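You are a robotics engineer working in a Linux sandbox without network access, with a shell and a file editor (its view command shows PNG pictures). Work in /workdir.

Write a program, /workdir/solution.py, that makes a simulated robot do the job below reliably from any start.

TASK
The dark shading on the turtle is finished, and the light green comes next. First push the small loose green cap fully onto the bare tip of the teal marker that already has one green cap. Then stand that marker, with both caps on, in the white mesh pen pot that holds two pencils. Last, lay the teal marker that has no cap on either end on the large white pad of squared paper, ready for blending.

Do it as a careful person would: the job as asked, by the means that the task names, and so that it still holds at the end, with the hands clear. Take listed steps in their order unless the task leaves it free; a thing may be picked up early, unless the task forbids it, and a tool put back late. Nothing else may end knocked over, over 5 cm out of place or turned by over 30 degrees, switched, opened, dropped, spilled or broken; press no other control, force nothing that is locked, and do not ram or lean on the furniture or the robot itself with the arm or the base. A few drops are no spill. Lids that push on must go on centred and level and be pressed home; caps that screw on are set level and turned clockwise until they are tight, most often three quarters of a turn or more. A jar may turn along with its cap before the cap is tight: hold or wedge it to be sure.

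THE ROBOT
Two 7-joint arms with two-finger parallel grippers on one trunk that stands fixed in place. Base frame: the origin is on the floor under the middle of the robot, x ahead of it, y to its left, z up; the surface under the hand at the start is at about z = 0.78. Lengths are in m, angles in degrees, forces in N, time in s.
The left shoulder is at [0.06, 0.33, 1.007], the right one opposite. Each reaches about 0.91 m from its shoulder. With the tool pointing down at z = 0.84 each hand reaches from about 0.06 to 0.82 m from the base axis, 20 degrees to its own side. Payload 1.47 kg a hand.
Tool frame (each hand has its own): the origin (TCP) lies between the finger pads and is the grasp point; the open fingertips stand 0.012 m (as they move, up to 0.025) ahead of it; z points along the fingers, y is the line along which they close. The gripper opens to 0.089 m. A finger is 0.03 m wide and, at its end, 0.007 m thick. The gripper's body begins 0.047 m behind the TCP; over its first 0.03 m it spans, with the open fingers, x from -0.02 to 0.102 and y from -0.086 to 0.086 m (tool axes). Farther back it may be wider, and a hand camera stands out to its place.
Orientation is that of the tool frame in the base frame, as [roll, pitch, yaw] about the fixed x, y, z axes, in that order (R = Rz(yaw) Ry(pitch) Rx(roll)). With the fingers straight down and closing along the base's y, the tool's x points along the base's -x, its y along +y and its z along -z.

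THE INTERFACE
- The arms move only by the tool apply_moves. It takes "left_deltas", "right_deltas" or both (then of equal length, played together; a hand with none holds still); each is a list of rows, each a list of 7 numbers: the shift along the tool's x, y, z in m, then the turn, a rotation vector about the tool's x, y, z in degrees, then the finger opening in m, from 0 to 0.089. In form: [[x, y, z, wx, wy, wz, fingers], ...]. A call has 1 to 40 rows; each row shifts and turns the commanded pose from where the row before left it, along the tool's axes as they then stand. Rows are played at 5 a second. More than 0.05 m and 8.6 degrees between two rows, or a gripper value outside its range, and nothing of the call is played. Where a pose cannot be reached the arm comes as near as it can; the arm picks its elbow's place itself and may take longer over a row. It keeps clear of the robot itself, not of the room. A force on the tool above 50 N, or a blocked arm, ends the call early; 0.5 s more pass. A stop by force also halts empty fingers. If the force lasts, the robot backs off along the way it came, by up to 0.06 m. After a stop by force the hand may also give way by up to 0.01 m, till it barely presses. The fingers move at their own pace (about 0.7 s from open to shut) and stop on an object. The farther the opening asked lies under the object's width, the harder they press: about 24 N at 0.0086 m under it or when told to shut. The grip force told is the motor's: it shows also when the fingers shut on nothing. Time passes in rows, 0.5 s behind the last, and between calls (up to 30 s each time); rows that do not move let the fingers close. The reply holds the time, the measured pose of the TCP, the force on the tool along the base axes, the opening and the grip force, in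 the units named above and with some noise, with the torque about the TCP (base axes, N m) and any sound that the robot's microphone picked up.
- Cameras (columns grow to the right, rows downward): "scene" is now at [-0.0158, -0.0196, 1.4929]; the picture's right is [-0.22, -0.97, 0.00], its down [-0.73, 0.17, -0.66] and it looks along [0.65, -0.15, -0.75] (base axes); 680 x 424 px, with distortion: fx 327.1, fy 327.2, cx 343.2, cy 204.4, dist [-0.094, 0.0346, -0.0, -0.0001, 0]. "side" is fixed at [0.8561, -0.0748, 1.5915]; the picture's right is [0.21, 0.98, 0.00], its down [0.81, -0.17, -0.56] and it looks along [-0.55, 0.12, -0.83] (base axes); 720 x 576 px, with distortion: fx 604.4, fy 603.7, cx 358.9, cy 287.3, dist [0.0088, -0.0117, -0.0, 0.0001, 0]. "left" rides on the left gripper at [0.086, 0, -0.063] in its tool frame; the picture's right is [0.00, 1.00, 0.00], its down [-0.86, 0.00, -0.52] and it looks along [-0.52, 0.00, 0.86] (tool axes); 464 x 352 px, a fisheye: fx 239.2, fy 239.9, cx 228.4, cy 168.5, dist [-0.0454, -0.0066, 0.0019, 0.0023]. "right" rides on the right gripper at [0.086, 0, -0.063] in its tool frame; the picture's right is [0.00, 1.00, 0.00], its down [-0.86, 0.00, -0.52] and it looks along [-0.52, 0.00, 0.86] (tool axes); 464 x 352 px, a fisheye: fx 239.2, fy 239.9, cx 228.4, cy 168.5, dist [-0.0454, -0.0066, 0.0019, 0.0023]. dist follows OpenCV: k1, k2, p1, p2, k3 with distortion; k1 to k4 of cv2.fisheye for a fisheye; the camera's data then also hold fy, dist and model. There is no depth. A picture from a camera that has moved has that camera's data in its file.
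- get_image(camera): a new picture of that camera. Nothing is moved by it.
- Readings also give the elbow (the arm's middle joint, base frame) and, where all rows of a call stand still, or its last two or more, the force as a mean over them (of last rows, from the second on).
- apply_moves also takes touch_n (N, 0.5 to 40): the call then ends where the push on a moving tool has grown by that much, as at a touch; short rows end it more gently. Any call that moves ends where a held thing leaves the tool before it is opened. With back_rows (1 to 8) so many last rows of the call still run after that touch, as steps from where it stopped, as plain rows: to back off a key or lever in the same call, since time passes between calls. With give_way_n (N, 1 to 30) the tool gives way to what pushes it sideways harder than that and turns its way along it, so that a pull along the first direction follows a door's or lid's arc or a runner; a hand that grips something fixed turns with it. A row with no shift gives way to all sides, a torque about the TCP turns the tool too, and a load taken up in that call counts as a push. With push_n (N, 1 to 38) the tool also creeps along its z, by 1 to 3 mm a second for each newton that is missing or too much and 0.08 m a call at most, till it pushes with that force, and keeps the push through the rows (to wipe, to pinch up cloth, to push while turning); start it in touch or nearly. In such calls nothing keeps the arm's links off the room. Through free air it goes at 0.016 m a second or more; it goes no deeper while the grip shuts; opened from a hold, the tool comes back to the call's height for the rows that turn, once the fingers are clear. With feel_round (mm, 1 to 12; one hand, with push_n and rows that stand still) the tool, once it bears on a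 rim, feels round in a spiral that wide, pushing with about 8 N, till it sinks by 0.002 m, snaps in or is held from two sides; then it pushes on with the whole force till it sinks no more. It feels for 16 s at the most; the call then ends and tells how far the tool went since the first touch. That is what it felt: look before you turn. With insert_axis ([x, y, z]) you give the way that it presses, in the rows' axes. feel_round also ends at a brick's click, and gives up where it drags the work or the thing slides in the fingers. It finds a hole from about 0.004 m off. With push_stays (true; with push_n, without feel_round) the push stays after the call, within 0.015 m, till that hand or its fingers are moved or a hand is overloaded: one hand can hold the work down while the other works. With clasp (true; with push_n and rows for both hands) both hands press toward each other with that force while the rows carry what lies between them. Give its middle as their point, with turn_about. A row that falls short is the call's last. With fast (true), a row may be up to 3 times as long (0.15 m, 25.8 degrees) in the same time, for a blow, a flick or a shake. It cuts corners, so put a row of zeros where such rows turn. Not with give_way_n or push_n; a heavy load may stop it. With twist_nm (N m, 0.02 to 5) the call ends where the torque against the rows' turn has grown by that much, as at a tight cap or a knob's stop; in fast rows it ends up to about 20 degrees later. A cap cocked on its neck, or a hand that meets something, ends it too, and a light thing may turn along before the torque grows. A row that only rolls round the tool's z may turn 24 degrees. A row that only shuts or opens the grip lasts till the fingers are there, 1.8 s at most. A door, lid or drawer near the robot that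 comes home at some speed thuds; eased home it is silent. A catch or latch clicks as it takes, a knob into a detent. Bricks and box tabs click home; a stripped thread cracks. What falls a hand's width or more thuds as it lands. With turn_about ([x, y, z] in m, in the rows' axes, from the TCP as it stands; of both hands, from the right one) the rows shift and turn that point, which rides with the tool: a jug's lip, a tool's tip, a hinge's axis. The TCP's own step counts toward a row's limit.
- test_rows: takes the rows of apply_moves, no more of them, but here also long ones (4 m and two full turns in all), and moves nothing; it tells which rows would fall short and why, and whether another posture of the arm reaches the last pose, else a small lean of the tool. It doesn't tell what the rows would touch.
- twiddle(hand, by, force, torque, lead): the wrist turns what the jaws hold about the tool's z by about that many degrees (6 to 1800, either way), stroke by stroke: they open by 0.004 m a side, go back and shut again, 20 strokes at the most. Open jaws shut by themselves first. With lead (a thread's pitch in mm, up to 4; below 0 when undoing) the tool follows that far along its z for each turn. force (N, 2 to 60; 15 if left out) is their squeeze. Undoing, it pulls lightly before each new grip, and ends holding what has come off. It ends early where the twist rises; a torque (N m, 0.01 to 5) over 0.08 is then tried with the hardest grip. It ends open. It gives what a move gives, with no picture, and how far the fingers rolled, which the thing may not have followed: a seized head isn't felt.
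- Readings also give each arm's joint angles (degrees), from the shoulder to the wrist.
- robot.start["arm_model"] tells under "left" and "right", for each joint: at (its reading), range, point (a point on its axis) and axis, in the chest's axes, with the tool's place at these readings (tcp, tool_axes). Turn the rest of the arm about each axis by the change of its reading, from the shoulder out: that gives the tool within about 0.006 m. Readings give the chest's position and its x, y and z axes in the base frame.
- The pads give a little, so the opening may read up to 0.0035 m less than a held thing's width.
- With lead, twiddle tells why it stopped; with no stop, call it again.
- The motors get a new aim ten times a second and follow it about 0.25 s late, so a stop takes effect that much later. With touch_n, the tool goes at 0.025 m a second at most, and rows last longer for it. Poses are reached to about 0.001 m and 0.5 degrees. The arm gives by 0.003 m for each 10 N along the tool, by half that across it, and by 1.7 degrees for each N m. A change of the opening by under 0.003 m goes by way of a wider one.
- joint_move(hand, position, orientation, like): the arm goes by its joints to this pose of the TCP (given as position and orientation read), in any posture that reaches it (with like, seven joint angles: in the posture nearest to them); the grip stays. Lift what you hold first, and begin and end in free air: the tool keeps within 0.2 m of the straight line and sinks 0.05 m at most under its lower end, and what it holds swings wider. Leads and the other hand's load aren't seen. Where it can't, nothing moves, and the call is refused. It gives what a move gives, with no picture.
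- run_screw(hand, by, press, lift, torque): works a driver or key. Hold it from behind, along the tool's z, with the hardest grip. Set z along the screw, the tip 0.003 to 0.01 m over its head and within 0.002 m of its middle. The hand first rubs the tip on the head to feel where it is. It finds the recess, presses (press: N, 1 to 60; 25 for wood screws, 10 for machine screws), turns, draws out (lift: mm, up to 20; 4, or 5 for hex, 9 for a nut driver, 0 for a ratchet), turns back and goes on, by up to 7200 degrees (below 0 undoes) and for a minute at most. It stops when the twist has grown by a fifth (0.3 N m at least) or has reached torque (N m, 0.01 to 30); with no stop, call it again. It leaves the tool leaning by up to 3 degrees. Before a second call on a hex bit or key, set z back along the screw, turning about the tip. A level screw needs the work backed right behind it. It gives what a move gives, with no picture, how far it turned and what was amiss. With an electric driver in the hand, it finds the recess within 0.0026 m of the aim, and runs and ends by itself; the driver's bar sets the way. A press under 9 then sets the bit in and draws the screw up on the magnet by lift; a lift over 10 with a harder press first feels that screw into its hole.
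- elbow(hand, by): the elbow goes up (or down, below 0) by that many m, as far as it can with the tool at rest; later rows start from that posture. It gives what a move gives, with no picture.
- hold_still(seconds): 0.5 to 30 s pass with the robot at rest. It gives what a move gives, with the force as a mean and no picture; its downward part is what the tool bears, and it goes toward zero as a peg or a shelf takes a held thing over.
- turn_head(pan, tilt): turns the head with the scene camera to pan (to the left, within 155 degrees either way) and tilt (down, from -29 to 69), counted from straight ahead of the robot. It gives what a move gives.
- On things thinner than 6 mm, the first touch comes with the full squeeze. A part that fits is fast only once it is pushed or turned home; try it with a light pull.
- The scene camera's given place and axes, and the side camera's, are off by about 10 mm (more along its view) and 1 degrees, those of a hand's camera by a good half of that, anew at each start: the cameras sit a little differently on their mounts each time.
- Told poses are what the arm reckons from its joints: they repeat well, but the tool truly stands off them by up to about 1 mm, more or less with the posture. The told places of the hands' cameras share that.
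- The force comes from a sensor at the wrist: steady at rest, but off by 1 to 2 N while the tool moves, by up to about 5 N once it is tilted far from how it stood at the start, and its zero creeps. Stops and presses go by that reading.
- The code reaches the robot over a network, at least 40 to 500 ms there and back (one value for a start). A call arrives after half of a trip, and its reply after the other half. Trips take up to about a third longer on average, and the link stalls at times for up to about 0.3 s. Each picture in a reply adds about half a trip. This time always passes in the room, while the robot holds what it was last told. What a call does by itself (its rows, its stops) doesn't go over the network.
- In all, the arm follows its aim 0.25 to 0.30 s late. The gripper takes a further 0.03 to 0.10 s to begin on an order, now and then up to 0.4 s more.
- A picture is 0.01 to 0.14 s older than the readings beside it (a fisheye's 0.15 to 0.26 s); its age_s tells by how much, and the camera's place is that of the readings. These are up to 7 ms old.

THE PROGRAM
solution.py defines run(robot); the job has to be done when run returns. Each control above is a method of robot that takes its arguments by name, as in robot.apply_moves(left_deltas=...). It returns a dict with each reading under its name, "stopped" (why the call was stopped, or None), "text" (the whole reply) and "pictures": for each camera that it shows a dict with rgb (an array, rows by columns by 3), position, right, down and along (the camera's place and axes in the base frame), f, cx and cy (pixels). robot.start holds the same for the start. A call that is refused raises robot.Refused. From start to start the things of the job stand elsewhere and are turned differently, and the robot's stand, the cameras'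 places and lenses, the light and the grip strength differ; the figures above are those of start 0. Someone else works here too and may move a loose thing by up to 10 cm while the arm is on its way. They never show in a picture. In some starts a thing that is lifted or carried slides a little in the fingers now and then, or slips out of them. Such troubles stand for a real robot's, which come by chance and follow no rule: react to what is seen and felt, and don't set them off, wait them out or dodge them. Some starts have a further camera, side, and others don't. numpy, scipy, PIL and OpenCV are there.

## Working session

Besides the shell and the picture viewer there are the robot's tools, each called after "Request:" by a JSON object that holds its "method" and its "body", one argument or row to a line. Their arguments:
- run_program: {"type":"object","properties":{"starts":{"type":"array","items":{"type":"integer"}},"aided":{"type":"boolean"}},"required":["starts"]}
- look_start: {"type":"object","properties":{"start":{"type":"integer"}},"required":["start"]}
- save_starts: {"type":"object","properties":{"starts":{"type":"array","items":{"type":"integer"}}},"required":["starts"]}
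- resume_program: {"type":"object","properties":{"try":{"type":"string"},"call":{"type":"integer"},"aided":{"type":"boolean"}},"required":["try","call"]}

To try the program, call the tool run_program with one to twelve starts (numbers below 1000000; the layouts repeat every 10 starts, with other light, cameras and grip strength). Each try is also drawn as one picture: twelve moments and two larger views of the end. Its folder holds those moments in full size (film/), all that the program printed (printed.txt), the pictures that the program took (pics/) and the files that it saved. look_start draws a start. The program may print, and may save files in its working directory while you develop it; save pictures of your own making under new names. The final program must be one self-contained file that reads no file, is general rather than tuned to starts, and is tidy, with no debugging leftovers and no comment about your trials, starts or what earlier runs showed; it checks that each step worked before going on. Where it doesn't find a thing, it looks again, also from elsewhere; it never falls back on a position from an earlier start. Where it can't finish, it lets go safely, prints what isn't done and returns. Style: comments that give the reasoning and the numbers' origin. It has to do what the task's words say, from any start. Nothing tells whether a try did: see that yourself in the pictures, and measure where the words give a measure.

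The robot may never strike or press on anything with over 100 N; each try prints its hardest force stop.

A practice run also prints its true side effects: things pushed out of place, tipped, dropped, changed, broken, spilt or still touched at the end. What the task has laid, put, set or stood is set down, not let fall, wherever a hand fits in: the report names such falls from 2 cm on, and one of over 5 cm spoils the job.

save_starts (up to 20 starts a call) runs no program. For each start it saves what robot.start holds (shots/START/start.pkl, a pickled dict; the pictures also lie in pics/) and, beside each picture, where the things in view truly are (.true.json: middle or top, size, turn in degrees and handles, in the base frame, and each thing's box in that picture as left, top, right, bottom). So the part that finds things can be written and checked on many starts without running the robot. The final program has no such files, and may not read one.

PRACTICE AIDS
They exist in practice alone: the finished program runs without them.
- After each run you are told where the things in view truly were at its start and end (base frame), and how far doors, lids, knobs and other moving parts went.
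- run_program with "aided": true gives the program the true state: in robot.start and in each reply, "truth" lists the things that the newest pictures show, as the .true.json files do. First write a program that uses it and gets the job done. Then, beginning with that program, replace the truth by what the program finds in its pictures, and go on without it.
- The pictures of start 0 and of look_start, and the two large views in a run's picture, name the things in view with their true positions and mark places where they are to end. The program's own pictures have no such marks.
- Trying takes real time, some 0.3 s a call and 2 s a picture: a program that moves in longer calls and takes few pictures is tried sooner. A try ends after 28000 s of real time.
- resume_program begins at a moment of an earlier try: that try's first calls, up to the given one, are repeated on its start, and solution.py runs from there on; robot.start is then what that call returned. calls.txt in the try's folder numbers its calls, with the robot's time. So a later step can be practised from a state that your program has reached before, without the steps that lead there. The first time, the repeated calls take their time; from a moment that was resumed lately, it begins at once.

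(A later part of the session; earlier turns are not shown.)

```bash
cd /workdir; cat src/g_job.py
```

```text
# ---------------------------------------------------------------- the job

STAND_OFF = 0.07  # from this far before a grasp the hand's camera has the thing in the middle of its picture
APART = 0.06  # between the marker's shoulder and the cap's mouth when they first meet: 0.03 m from the tip


def hides_marker(tool, cap):
    """Whether a cap's mouth points away from the camera of the tool that holds it. Cap and fingers would
    then hide a marker before it or in it, and neither could the tip be lined up nor the pot be hit."""
    return tool[..., :3, 0] @ cap[:3, 2] > 0.2


class Job:
    def __init__(self, robot):
        self.marker = Pen("the marker with the green cap", FINE_CAP + BARREL + BRUSH_END)
        self.bare = Pen("the marker without caps", FINE_END + BARREL + BRUSH_END)
        self.cap, self.pot, self.pad = Cap("the loose cap"), Pot("the pen pot"), Pad("the pad")
        self.rig = Rig(robot, [self.marker, self.bare, self.cap, self.pot, self.pad])
        self.finder = Finder(self.rig)

    # ------------------------------------------------------------ picking up

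    def grasps(self, pen):
        """Tool poses that take hold of a pen or cap where it is, and how awkward each hold is."""
        origin, axis, side = pen.pose[:3, 3], pen.pose[:3, 2], pen.pose[:3, 1]
        options = []  # (where the fingertips end, the line they close along, lean toward the camera's side, cost)
        if abs(axis[2]) > 0.7:
            # It stands. The fingers take the upper half, so the cameras see the half with the mouth;
            # if the mouth is up, only fingers that come from the side leave it free.
            top = apply(pen.pose, [0, 0, max(pen.ends, key=lambda z: z * axis[2])])
            leans = (0, -10, -20, 15, 30, 45, 60) if axis[2] > 0 else (60,)
            options = [(top - EZ * 0.019, apply(turn(EZ, spin), side), lean, abs(lean) / 40) for spin in (0, 90, 180, 270) for lean in leans]
        else:
            across = unit(np.cross(axis, EZ))  # puts the camera on the side that the axis points to
            if pen is self.cap:  # leaning toward the mouth leaves room for the other hand
                spots = [(0.024, way, lean, (35 - lean) / 20 + 4 * (lean < 0)) for way in (1, -1) for lean in (35, 20, 5, -10, -20)]
            elif pen is self.bare:
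                spots = [(-BARREL_LENGTH / 2 + by, way, lean, abs(lean) / 30 + abs(by) * 50)
                         for by in (0, 0.025, -0.025) for way in (1, -1) for lean in (0, 15, 30, -10)]
            elif self.snapped():  # by an end, leaning so that the gripper stays above the pot's rim
                spots = [(z, way, lean, (45 - lean) / 8) for z, way in ((0.014, -1), (-0.014 - BARREL_LENGTH, 1)) for lean in (45, 30, 15)]
            else:  # near the tip, yet far enough that the fingers don't hide it
                spots = [(-0.034 - by, way, lean, abs(lean) / 30 + (way < 0) * 4 + by * 70)
                         for by in (0, 0.03) for way in (1, -1) for lean in (0, 15, 30, -10)]
            for z, way, lean, cost in spots:
                # The lower corner of a finger ends 2 mm above what the thing lies on.
                tips = origin + axis * z + EZ * (0.002 - HALF + 0.013 * abs(np.sin(np.radians(lean))))
                options.append((tips, across * way, lean, cost))
        poses = np.array([frame(tips, -EZ, y) @ turn(EY, lean) @ shift(-EZ * FINGERTIP) for tips, y, lean, _ in options])
        return poses, np.array([option[3] for option in options]) + 8.0 * (pen is self.cap) * hides_marker(poses, pen.pose)

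    def best_grasp(self, hand, pen, then=()):
        """The best grasp for this hand and its cost; then are poses of which the thing is to reach one."""
        rig = self.rig
        poses, cost = self.grasps(pen)
        before, others = poses @ shift(-EZ * STAND_OFF), rig.obstacles(pen)
        room = np.minimum(gaps(move_balls(poses, gripper_balls(GAPE)), others), gaps(move_balls(before, gripper_balls(OPEN)), others))
        cost += hand.strain(poses) + rig.effort(hand, before) + crowding(room)
        if len(then):
            cost += [min(10, hand.strain(then @ inverse(pen.pose) @ T).min()) for T in poses]
        return poses[cost.argmin()], cost.min()

    def pick_up(self, hand, pen, then=()):
        rig, finder = self.rig, self.finder
        seen = False
        for _ in range(6):
            finder.need(pen)
            grasp, cost = self.best_grasp(hand, pen, then)
            if np.isinf(cost):
                pen.lose()
                raise Mishap(f"the {hand.name} hand can't take {pen.name} where it is")
            above = grasp @ shift(-EZ * STAND_OFF)
            far, angle = difference(hand.pose, above)
            if seen and far < 0.02:
                break
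            hand.opening = OPEN
            rig.go(hand, above)
            seen = finder.find_again(pen, hand)
        else:
            raise Mishap(f"{pen.name} doesn't stay in view")
        hand.opening = GAPE
        if angle > 25:
            rig.go(hand, above)
        rig.move({hand: [above, grasp @ shift(-EZ * 0.035)]})
        if rig.feel(hand, [grasp], 3):
            rig.move({hand: [shift(EZ * 0.001) @ hand.pose]})
        # The fingers shut only if they are down and the thing is still between them.
        if difference(hand.pose, grasp)[0] < 0.005 and finder.still_there(pen, hand):
            rig.set_fingers(hand, 0)
            if abs(hand.width - 2 * HALF) < 0.003:
                hand.load, hand.hold, pen.views = pen, centred(inverse(hand.pose) @ pen.pose), []
                lifted = shift(EZ * 0.004) @ hand.pose
                rig.move({hand: [lifted, lifted @ shift(-EZ * 0.04)]}, step=0.015)
                return
            rig.set_fingers(hand, GAPE)
        pen.lose()
        rig.move({hand: [above]})
        raise Mishap(f"the fingers missed {pen.name}")

    def fetch(self, hand, pen, then=()):
        """Gets a thing into this hand."""
        if hand.load is pen:
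            return
        other = self.rig.other(hand)
        if other.load is pen:
            self.put_down(other)
        self.put_down(hand)
        self.finder.need(pen)
        if np.isinf(self.best_grasp(hand, pen)[1]):
            # Either another pen lies too close for the fingers, or the other hand has to bring it within reach.
            near = [each for each in self.lying_pens() if each is not pen and gaps([pen.balls()], each.balls())[0] < 0.04]
            for mover, moved in [(hand, each) for each in near] + [(other, each) for each in [pen] + near]:
                if np.isfinite(self.best_grasp(mover, moved)[1]):
                    self.put_down(mover)
                    self.pick_up(mover, moved)
                    self.put_down(mover)
                    break
        self.pick_up(hand, pen, then)

    def lying_pens(self):
        """The markers and the cap, as far as they are known to be on the table."""
        return [pen for pen in self.rig.things if isinstance(pen, Pen) and pen.pose is not None
                and not self.rig.hand_with(pen) and apply(pen.pose, pen.middle)[2] < self.rig.table + 0.03]

    def take(self, pen, then):
        """The hand that holds a pen, after picking it up with the one that suits where it is to go."""
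        hand = self.rig.hand_with(pen)
        if not hand:
            self.finder.need(pen)
            hand = min(self.rig.hands, key=lambda hand: self.best_grasp(hand, pen, then)[1])
            self.fetch(hand, pen, then)
        return hand

    # ------------------------------------------------------------ setting down

    def best_place(self, hand, places, cost, height):
        """Of poses for the held thing, the tool pose for the one that suits the hand best, coming from
        this height above it; None if it reaches none."""
        rig, poses = self.rig, places @ inverse(hand.hold)
        fingers = move_balls(poses, gripper_balls(AJAR))
        cost = cost + hand.strain(poses) + rig.effort(hand, shift(EZ * height) @ poses) + crowding(gaps(fingers, rig.obstacles()))
        cost[lowest(fingers) < rig.table - 0.005] = np.inf
        return poses[cost.argmin()] if np.isfinite(cost.min()) else None

    def let_go(self, hand):
        """Opens just enough and draws the fingers straight back."""
        hand.load = None
        self.rig.set_fingers(hand, AJAR)
        self.rig.move({hand: [hand.pose @ shift(-EZ * STAND_OFF)]}, step=0.015)

    def set_down(self, hand, goal):
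        """Lowers the held thing until it bears on something, and lets go if that is about at goal."""
        start, name = hand.pose, hand.load.name
        # The force reading wavers while the arm moves, so only a second early stop counts. A hand's own
        # camera tells how far its load hangs down to about 7 mm, hence the 12 mm either way.
        for early in (0.004, 0.012):
            self.rig.feel(hand, [shift(-EZ * 0.012) @ goal], 2.5)
            if hand.pose[2, 3] - goal[2, 3] < early:
                return self.let_go(hand)
        self.rig.move({hand: [start]}, step=0.01)
        raise Mishap(f"{name} met something on its way down")

    def put_down(self, hand):
        """Sets what the hand holds on a free spot of the table which both hands reach."""
        if not hand.load:
            return
        rig, pen, places = self.rig, hand.load, []
        self.finder.measure_holds([hand])
        for x, y, yaw in itertools.product(rig.middle - np.array([0.01, 0.06, 0.11]), np.arange(-0.14, 0.23, 0.06), np.arange(0, 360, 45)):
            # A marker that is held by an end has to slant, or the gripper would meet the table.
            for roll, slant in itertools.product((0, 90, 180, 270), (0, 0.22, -0.22)):
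                middle = [x, y, rig.table + HALF + abs(slant) * np.ptp(pen.ends) / 2]
                places.append(frame(middle, heading(yaw) + EZ * slant, EZ) @ turn(EZ, roll) @ shift(-pen.middle))
            if pen is self.cap:  # best on its mouth, since that is how it is best taken
                places.append(frame([x, y, rig.table], EZ, heading(yaw)))
        places = np.array(places)
        rise = np.abs(places[:, 2, 2])
        cost = 5 * np.linalg.norm(places[:, :2, 3] - [rig.middle, 0.04], axis=1) + np.where(rise > 0.9, -1, 30 * rise)
        cost += crowding(gaps(move_balls(places, pen.own_balls()), rig.obstacles()) - 0.05)
        goal = self.best_place(hand, places, cost, 0.03)
        if goal is None:
            raise Mishap(f"there is no place to put {pen.name} down")
        rig.go(hand, shift(EZ * 0.03) @ goal)
        self.set_down(hand, goal)
        pen.lose()  # it may have rolled or tipped as it was let go

    def deliver(self, pen, target, places, height):
        """Takes a marker to a height above one of the places() at a target, looks again from there at
        the target and at how the fingers hold the marker by now, and sets it down."""
        rig, finder = self.rig, self.finder
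        finder.need(target)
        hand, seen, missed_at = self.take(pen, places()[0]), False, np.inf
        for _ in range(6):
            finder.need(target)
            goal = self.best_place(hand, *places(), height)
            if goal is None:
                self.put_down(hand)
                target.lose()
                raise Mishap(f"the {hand.name} hand can't get {pen.name} to {target.name} as it holds it")
            above = shift(EZ * height) @ goal
            far, angle = difference(hand.pose, above)
            if seen and far < 0.012 and angle < 8:
                rig.move({hand: [above]})
                return self.set_down(hand, goal)
            rig.go(hand, above)
            finder.check_holds([hand])
            # A target that was missed from here, and then found unmoved, just doesn't show to this camera.
            seen = np.linalg.norm(target.pose[:3, 3] - missed_at) < 0.005 or finder.find_again(target, hand)
            if not seen:
                missed_at = target.last[:3, 3]
        raise Mishap(f"{target.name} doesn't stay in view")

    # ------------------------------------------------------------ step 1: the cap

    def survey(self):
        """Finds the things that this step works with or round."""
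        things = self.pot, self.bare, self.cap, self.marker
        for thing in things:
            self.finder.need(thing)
        if self.rig.middle is None:
            self.rig.middle = np.mean([apply(thing.pose, thing.middle)[0] for thing in things])

    def take_marker_and_cap(self):
        """The hand that holds the marker and the one that holds the cap, after fetching both."""
        rig, marker, cap = self.rig, self.marker, self.cap
        # The capper should be on the pot's side: its hold at the marker's very end is the one that can stand it there.
        holder = rig.hands[0 if marker.pose[1, 3] - cap.pose[1, 3] - 2 * self.pot.pose[1, 3] > 0 else 1]
        if rig.hand_with(marker) or rig.hand_with(cap):
            holder = rig.hand_with(marker) or rig.other(rig.hand_with(cap))
        capper = rig.other(holder)
        # Passing one thing over may take the other out of its hand.
        for hand, pen in ((holder, marker), (capper, cap), (holder, marker)):
            self.fetch(hand, pen)
        if capper.load is not cap:
            raise Mishap("the cap had to be put down to pass the marker over")
        if hides_marker(capper.pose, cap.pose):
            self.put_down(capper)
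            raise Mishap("the cap had to be put down to be taken another way")
        return holder, capper

    def meeting(self, holder, capper):
        """Where the marker is best held out and how the cap is turned about it, or None."""
        rig = self.rig
        places = np.array([frame([x, y, rig.table + z], heading(way) * np.cos(rise) + EZ * np.sin(rise), heading(way + 90)) @ turn(EZ, roll)
                           for x, y, z in itertools.product((rig.middle - 0.01, rig.middle + 0.05), (-0.08, 0.02, 0.10, 0.18), (0.11, 0.15))
                           for way in capper.side * np.array([60, 90, 120]) for rise in np.radians([0, 15, 30, 45])
                           for roll in (0, 40, -40, 180, 220, 140)])

        def cost(hand, poses):
            stack = move_balls(poses, hand.own_balls())
            room = np.minimum(gaps(stack, rig.obstacles()) - 0.02, lowest(stack) - rig.table - CLUTTER - 0.005)
            return rig.effort(hand, poses) + crowding(room) + 0.3 * np.arccos(np.clip(-poses[:, 2, 2], -1, 1)) ** 2

        first = cost(holder, places @ inverse(holder.hold)) + 3 * places[:, 2, 3]  # low, so that nothing can fall far
        best, fingers, options = np.argsort(first)[:400], gripper_balls(2 * HALF), []
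        for roll in (turn(EZ, degrees) for degrees in (0, 90, 180, 270)):
            between = holder.hold @ roll @ inverse(capper.hold)
            barrel = move_balls(holder.hold, self.marker.own_balls()[:-4])
            room = gaps(move_balls([between], fingers), np.vstack([fingers, barrel]))[0]
            # With the two pairs of fingers crosswise, each camera sees the error that the other can't.
            total = first[best] + crowding(room) + 2 * abs(between[1, 1])
            total += np.mean([cost(capper, places[best] @ shift(EZ * gap) @ roll @ inverse(capper.hold)) for gap in (0, APART)], 0)
            options += [(each, place, roll) for each, place in zip(total, places[best]) if np.isfinite(each)]
        for _, place, roll in sorted(options, key=lambda option: option[0])[:40]:
            poses = {holder: [place @ inverse(holder.hold)], capper: [place @ roll @ inverse(capper.hold)]}
            if all(gaps(a.arm_balls(poses[a]), b.balls(poses[b])[0]) > 0.02 for a, b in itertools.permutations(poses)):
                return place, roll
        return None

    def meet(self, holder, capper):
        """Holds the marker out, and the cap a little way before its tip."""
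        rig, plan = self.rig, self.meeting(holder, capper)
        if plan is None:
            self.put_down(capper)
            self.put_down(holder)
            raise Mishap("tip and cap can't be brought together as they are held")
        place, roll = plan
        capper.hold = capper.hold @ inverse(roll)  # a cap is the same from its four sides
        goals = {capper: place @ shift(EZ * APART) @ inverse(capper.hold), holder: place @ inverse(holder.hold)}
        if any(far > 0.02 or angle > 10 for far, angle in (difference(hand.pose, goal) for hand, goal in goals.items())):
            rig.go(capper, goals[capper], 0.02)
            rig.go(holder, place @ shift(-EZ * 0.03) @ inverse(holder.hold), 0.01)
            rig.go(capper, goals[capper], 0.01)
        if any(difference(hand.pose, goal)[0] > 0.04 for hand, goal in goals.items()):
            raise Mishap("the hands are in each other's way")
        rig.move({hand: [goal] for hand, goal in goals.items()}, step=0.015)

    def ahead(self, capper, gap):
        """The capper's pose that puts the cap's mouth on the marker's axis, this far before its shoulder."""
        return self.marker.pose @ shift(EZ * gap) @ inverse(capper.hold)

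    def gap(self):
        return (inverse(self.marker.pose) @ self.cap.pose)[2, 3]

    def line_up(self, holder, capper):
        """Looks and corrects till the cap is just before the tip."""
        for _ in range(4):
            self.finder.check_holds([holder, capper])
            goal = self.ahead(capper, TIP_LENGTH + 0.006)
            far, angle = difference(self.cap.pose, goal @ capper.hold)
            self.rig.move({capper: [goal]}, step=0.01)
            if far < 0.002 and angle < 3:
                break

    def snapped(self):
        """Whether the cap is home: it snaps as it takes, and pops if it comes off again."""
        return self.rig.heard.rfind("snap") > self.rig.heard.rfind("pop")

    def push_on(self, capper):
        """Slides the cap over the tip and presses it home, which takes about 11 N."""
        rig = self.rig
        rig.feel(capper, [self.ahead(capper, TIP_LENGTH), self.ahead(capper, -0.004)], 3)  # the arms give a little
        gap = self.gap()
        # A cap that is 1.5 mm or more off catches on the cone behind the tip; feeling round finds the way on.
        if gap < 0.02 and not self.snapped():
            rig.call("apply_moves", **{capper.name + "_deltas": [[0] * 7] * 2},
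                     push_n=14, feel_round=3, insert_axis=(-capper.hold[:3, 2]).tolist())
        # That may end with the cap nearly home, but pressed with no more than 8 N.
        if self.gap() < 0.006 and not self.snapped():
            rig.feel(capper, [self.ahead(capper, -0.018)], 12)
        if not self.snapped():
            rig.move({capper: [self.ahead(capper, TIP_LENGTH), self.ahead(capper, APART)]}, step=0.005)
            if abs(gap - TIP_LENGTH) < 0.004:  # the tip met the cap's closed end
                capper.hold = capper.hold @ shift(EZ * CAP_LENGTH) @ turn(EY, 180)
            raise Mishap("the cap didn't snap on")

    def cap_marker(self):
        rig = self.rig
        if not self.snapped():
            self.survey()
            holder, capper = self.take_marker_and_cap()
            self.meet(holder, capper)
            self.line_up(holder, capper)
            self.push_on(capper)
        # From now on they are one thing, which stays with the hand that has the cap.
        self.marker.parts = FINE_CAP + BARREL + CAP_PARTS
        rig.things = [thing for thing in rig.things if thing is not self.cap]
        holder, capper = rig.hand_with(self.marker), rig.hand_with(self.cap)
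        if capper:
            capper.load = self.marker
            if holder:
                self.let_go(holder)
            self.finder.measure_holds([capper], rig.hands)

    # ------------------------------------------------------------ step 2: the pot

    def places_in_pot(self):
        """Poses of the marker upright in the pot, in the room on either side of the pencils, and their costs."""
        pot, (low, high) = self.pot, self.marker.ends
        if not pot.pencils:
            pot.lose()
            raise Mishap("the pencils in the pot don't show")
        spots = (heading(np.arange(0, 360, 10))[:, None] * np.arange(0.012, 0.028, 0.002)[:, None]).reshape(-1, 3)
        room = POT_RADIUS - np.linalg.norm(spots, axis=1)
        for foot, top in pot.pencils:
            room = np.minimum(room, to_segment(spots, foot * [1, 1, 0], top * [1, 1, 0]) - PENCIL_RADIUS)
        along = unit((pot.pencils[0][1] - pot.pencils[0][0]) * [1, 1, 0])
        side = np.cross(EZ, along)
        places, cost = [], []
        for way in (1, -1):
            best = np.argmax(np.where(spots @ side * way > 0, room - 0.05 * np.abs(spots @ along), -1))
            for up, spin in itertools.product((1, -1), range(0, 360, 45)):
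                foot = spots[best] + EZ * (POT_FLOOR + (-low if up > 0 else high))
                places.append(pot.pose @ frame(foot, EZ * up, apply(turn(EZ, spin), side)))
                cost.append((0.016 - room[best]) / 0.005 + 0.3 * (spin % 90 > 0))
        return np.array(places), np.array(cost)

    def stand_marker(self):
        marker, pot = self.marker, self.pot
        self.finder.need(pot)
        # A marker that was last known near the pot may be in it already.
        if marker.pose is None and np.linalg.norm((marker.clue - pot.pose[:3, 3])[:2]) < 0.12 and self.finder.stands_in(marker, pot):
            return
        # Held within 30 degrees of crosswise, it would take a level hand, whose camera sees neither its foot nor the pot.
        hand = self.rig.hand_with(marker)
        if hand and abs(hand.hold[0, 2]) > np.cos(np.radians(30)):
            self.put_down(hand)
        self.deliver(marker, pot, self.places_in_pot, POT_HEIGHT + 0.012)
        if not self.finder.stands_in(marker, pot):
            marker.lose()
            raise Mishap("the marker isn't seen standing in the pot")

    # ------------------------------------------------------------ step 3: the pad

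    def places_on_pad(self):
        """Poses of the marker flat on the pad, and their costs: it had best lie near the middle, yet clear of the edges and of the card."""
        pad, z = self.pad, np.linspace(*self.bare.ends, 9)
        grid = np.arange(-0.08, 0.081, 0.005)
        x, y, yaw = [a.ravel() for a in np.meshgrid(grid, grid, np.arange(0, 180, 5))]
        points = np.column_stack([x, y, 0 * x])[:, None] + heading(yaw)[:, None] * (z - z.mean())[:, None]
        room = edge = PAD_SIDE / 2 - np.abs(points).max((1, 2))
        if pad.card is not None:
            outside = np.abs(apply(inverse(pad.card), points)[..., :2]) - [CARD_LENGTH / 2, CARD_WIDTH / 2]
            room = np.minimum(edge, outside.max(2).min(1) - HALF)
        cost = np.where(edge > 0.008, (room.max() - room) / 0.005 + np.hypot(x, y) / 0.02, np.inf)
        best = np.argsort(cost)[:40]
        places = [pad.pose @ frame([x[i], y[i], HALF], heading(yaw[i] + flip), EZ) @ turn(EZ, roll) @ shift(-self.bare.middle)
                  for i in best for flip in (0, 180) for roll in (0, 90, 180, 270)]
        return np.array(places), np.repeat(cost[best], 8)

    def lay_marker(self):
        self.deliver(self.bare, self.pad, self.places_on_pad, 0.09)
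        if not self.finder.lies_on(self.bare, self.pad):
            raise Mishap("the marker isn't seen lying on the pad")

    # ------------------------------------------------------------ all of it

    def start_afresh(self):
        """Empties both hands and takes them to rest, each as far as it goes."""
        for action, hand in itertools.product((self.put_down, self.rig.withdraw), self.rig.hands):
            try:
                action(hand)
            except Mishap as mishap:
                print("While clearing the hands:", mishap)

    def carry_out(self):
        rig = self.rig
        steps = [("getting the cameras ready", self.finder.get_ready), ("capping the marker", self.cap_marker),
                 ("standing it in the pot", self.stand_marker), ("laying the other marker on the pad", self.lay_marker)]
        searches = 0
        while steps and rig.mishaps < 12 and searches < 3:
            try:
                for hand in sorted(rig.hands, key=lambda hand: bool(hand.load)):
                    if hand.tangled:
                        rig.untangle(hand)
                steps[0][1]()
                steps, rig.mishaps = steps[1:], 0
            except Mishap as mishap:
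                print(f"While {steps[0][0]}: {mishap}.")
                rig.mishaps += 1
                searches += isinstance(mishap, Missing)
                if rig.mishaps % 4 == 0:
                    self.start_afresh()
        self.start_afresh()
        print("Not done: " + ", ".join(name for name, _ in steps) + "." if steps else "The job is done.")


def run(robot):
    Job(robot).carry_out()
```

```bash
cd /workdir; sed -n '/^8[0-9] t/,$p' runs/027_start76/trace.txt | cut -c1-220 | head -120; ls runs/027_start76 runs/027_start76/film
```

```text
80 t184 feel right 2.5 True left 10.6  [0.3, 0.5, 0.6]
81 t186 fingers right 0.025 0.0253
84 t191 sight M True [(0.91,0.0),(0.9,0.0)] [434.0,-19.0,787.0] err[-1.3,2.2,-0.5] 178deg  
86 t200 withdraw right
90 t213 sight M True [(0.92,0.34),(0.89,0.35)] [435.0,-22.0,786.0] err[-0.5,-0.1,-0.5] 178deg  
92 t220 feel left 3 False left 0.4  [0.3, 0.5, 0.0]
94 t222 fingers left 0 0.0132
95 t224 PRINT left holds M at 45
98 t233 hold  M slid[1.2,0.2,-1.2] -0.9d err[0.2,-0.1,0.2] 179deg
99 t233 sight pot False [] TRUE [438.0,-350.0,780.0]   
100 t241 withdraw left
102 t244 sight pot True [(0.69,0.0)] [439.0,-352.0,829.0] err[0.8,-0.2,-0.1] 0deg unclear 
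104 t249 sight pot True [(0.71,0.33)] [437.0,-352.0,829.0] err[-0.7,0.0,-0.1] 0deg  
105 t255 withdraw right
108 t272 hold  M slid[0.0,-0.4,0.2] 0.7d err[-1.2,-0.1,0.4] 180deg
111 t287 feel left 2.5 True left 11.3  [0.4, 0.9, 0.8]
112 t289 fingers left 0.025 0.0253
114 t299 withdraw left
116 t302 sight pot True [(0.59,0.0)] [438.0,-351.0,829.0] err[-0.2,0.7,-0.1] 0deg unclear 
118 t307 sight pot True [(0.63,0.29)] [437.0,-352.0,829.0] err[-0.7,0.0,-0.1] 0deg  
118 t307 stands_in True err[3.1,2.4,1.0] 177deg
120 t312 sight pad True [(0.77,0.0),(0.47,0.0)] [644.0,-49.0,784.0] err[-2.5,1.0,-0.1] 0deg  
122 t320 sight B True [(0.66,0.35),(0.66,0.33)] [409.0,153.0,787.0] err[-0.6,1.4,0.1] 0deg  
124 t329 feel right 3 False left 0.7  [-0.1, 0.0, 0.4]
126 t331 fingers right 0 0.0136
127 t333 PRINT right holds B at 0
129 t336 hold  B slid[0.1,-0.2,-2.2] -0.5d err[0.1,1.3,1.3] 1deg
130 t336 sight pad True [(0.82,0.38),(0.42,0.23)] [645.0,-48.0,784.0] err[-2.0,1.8,-0.1] 0deg  
133 t350 feel right 2.5 True left 14.3  [-0.1, 0.2, 0.5]
134 t352 fingers right 0.025 0.0253
137 t357 sight pad True [(0.75,0.0),(0.46,0.0)] [644.0,-49.0,784.0] err[-2.5,1.3,-0.1] 0deg  
137 t357 sight B True [(0.85,-0.0),(0.82,0.0)] [662.0,-81.0,787.0] err[-2.3,-0.5,-3.5] 180deg  
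137 t357 lies_on True [[74.0,16.0,3.0],[-36.0,-78.0,3.0]]
137 t357 withdraw left
138 t364 withdraw right
138 t364 PRINT The job is done.
runs/027_start76:
calls.txt
film
film.png
log.pkl
pics
printed.txt
solution.py
trace.txt

runs/027_start76/film:
00_0s.png
01_15s.png
02_37s.png
03_62s.png
04_84s.png
05_108s.png
06_139s.png
07_168s.png
08_209s.png
09_264s.png
10_320s.png
11_364s.png
```

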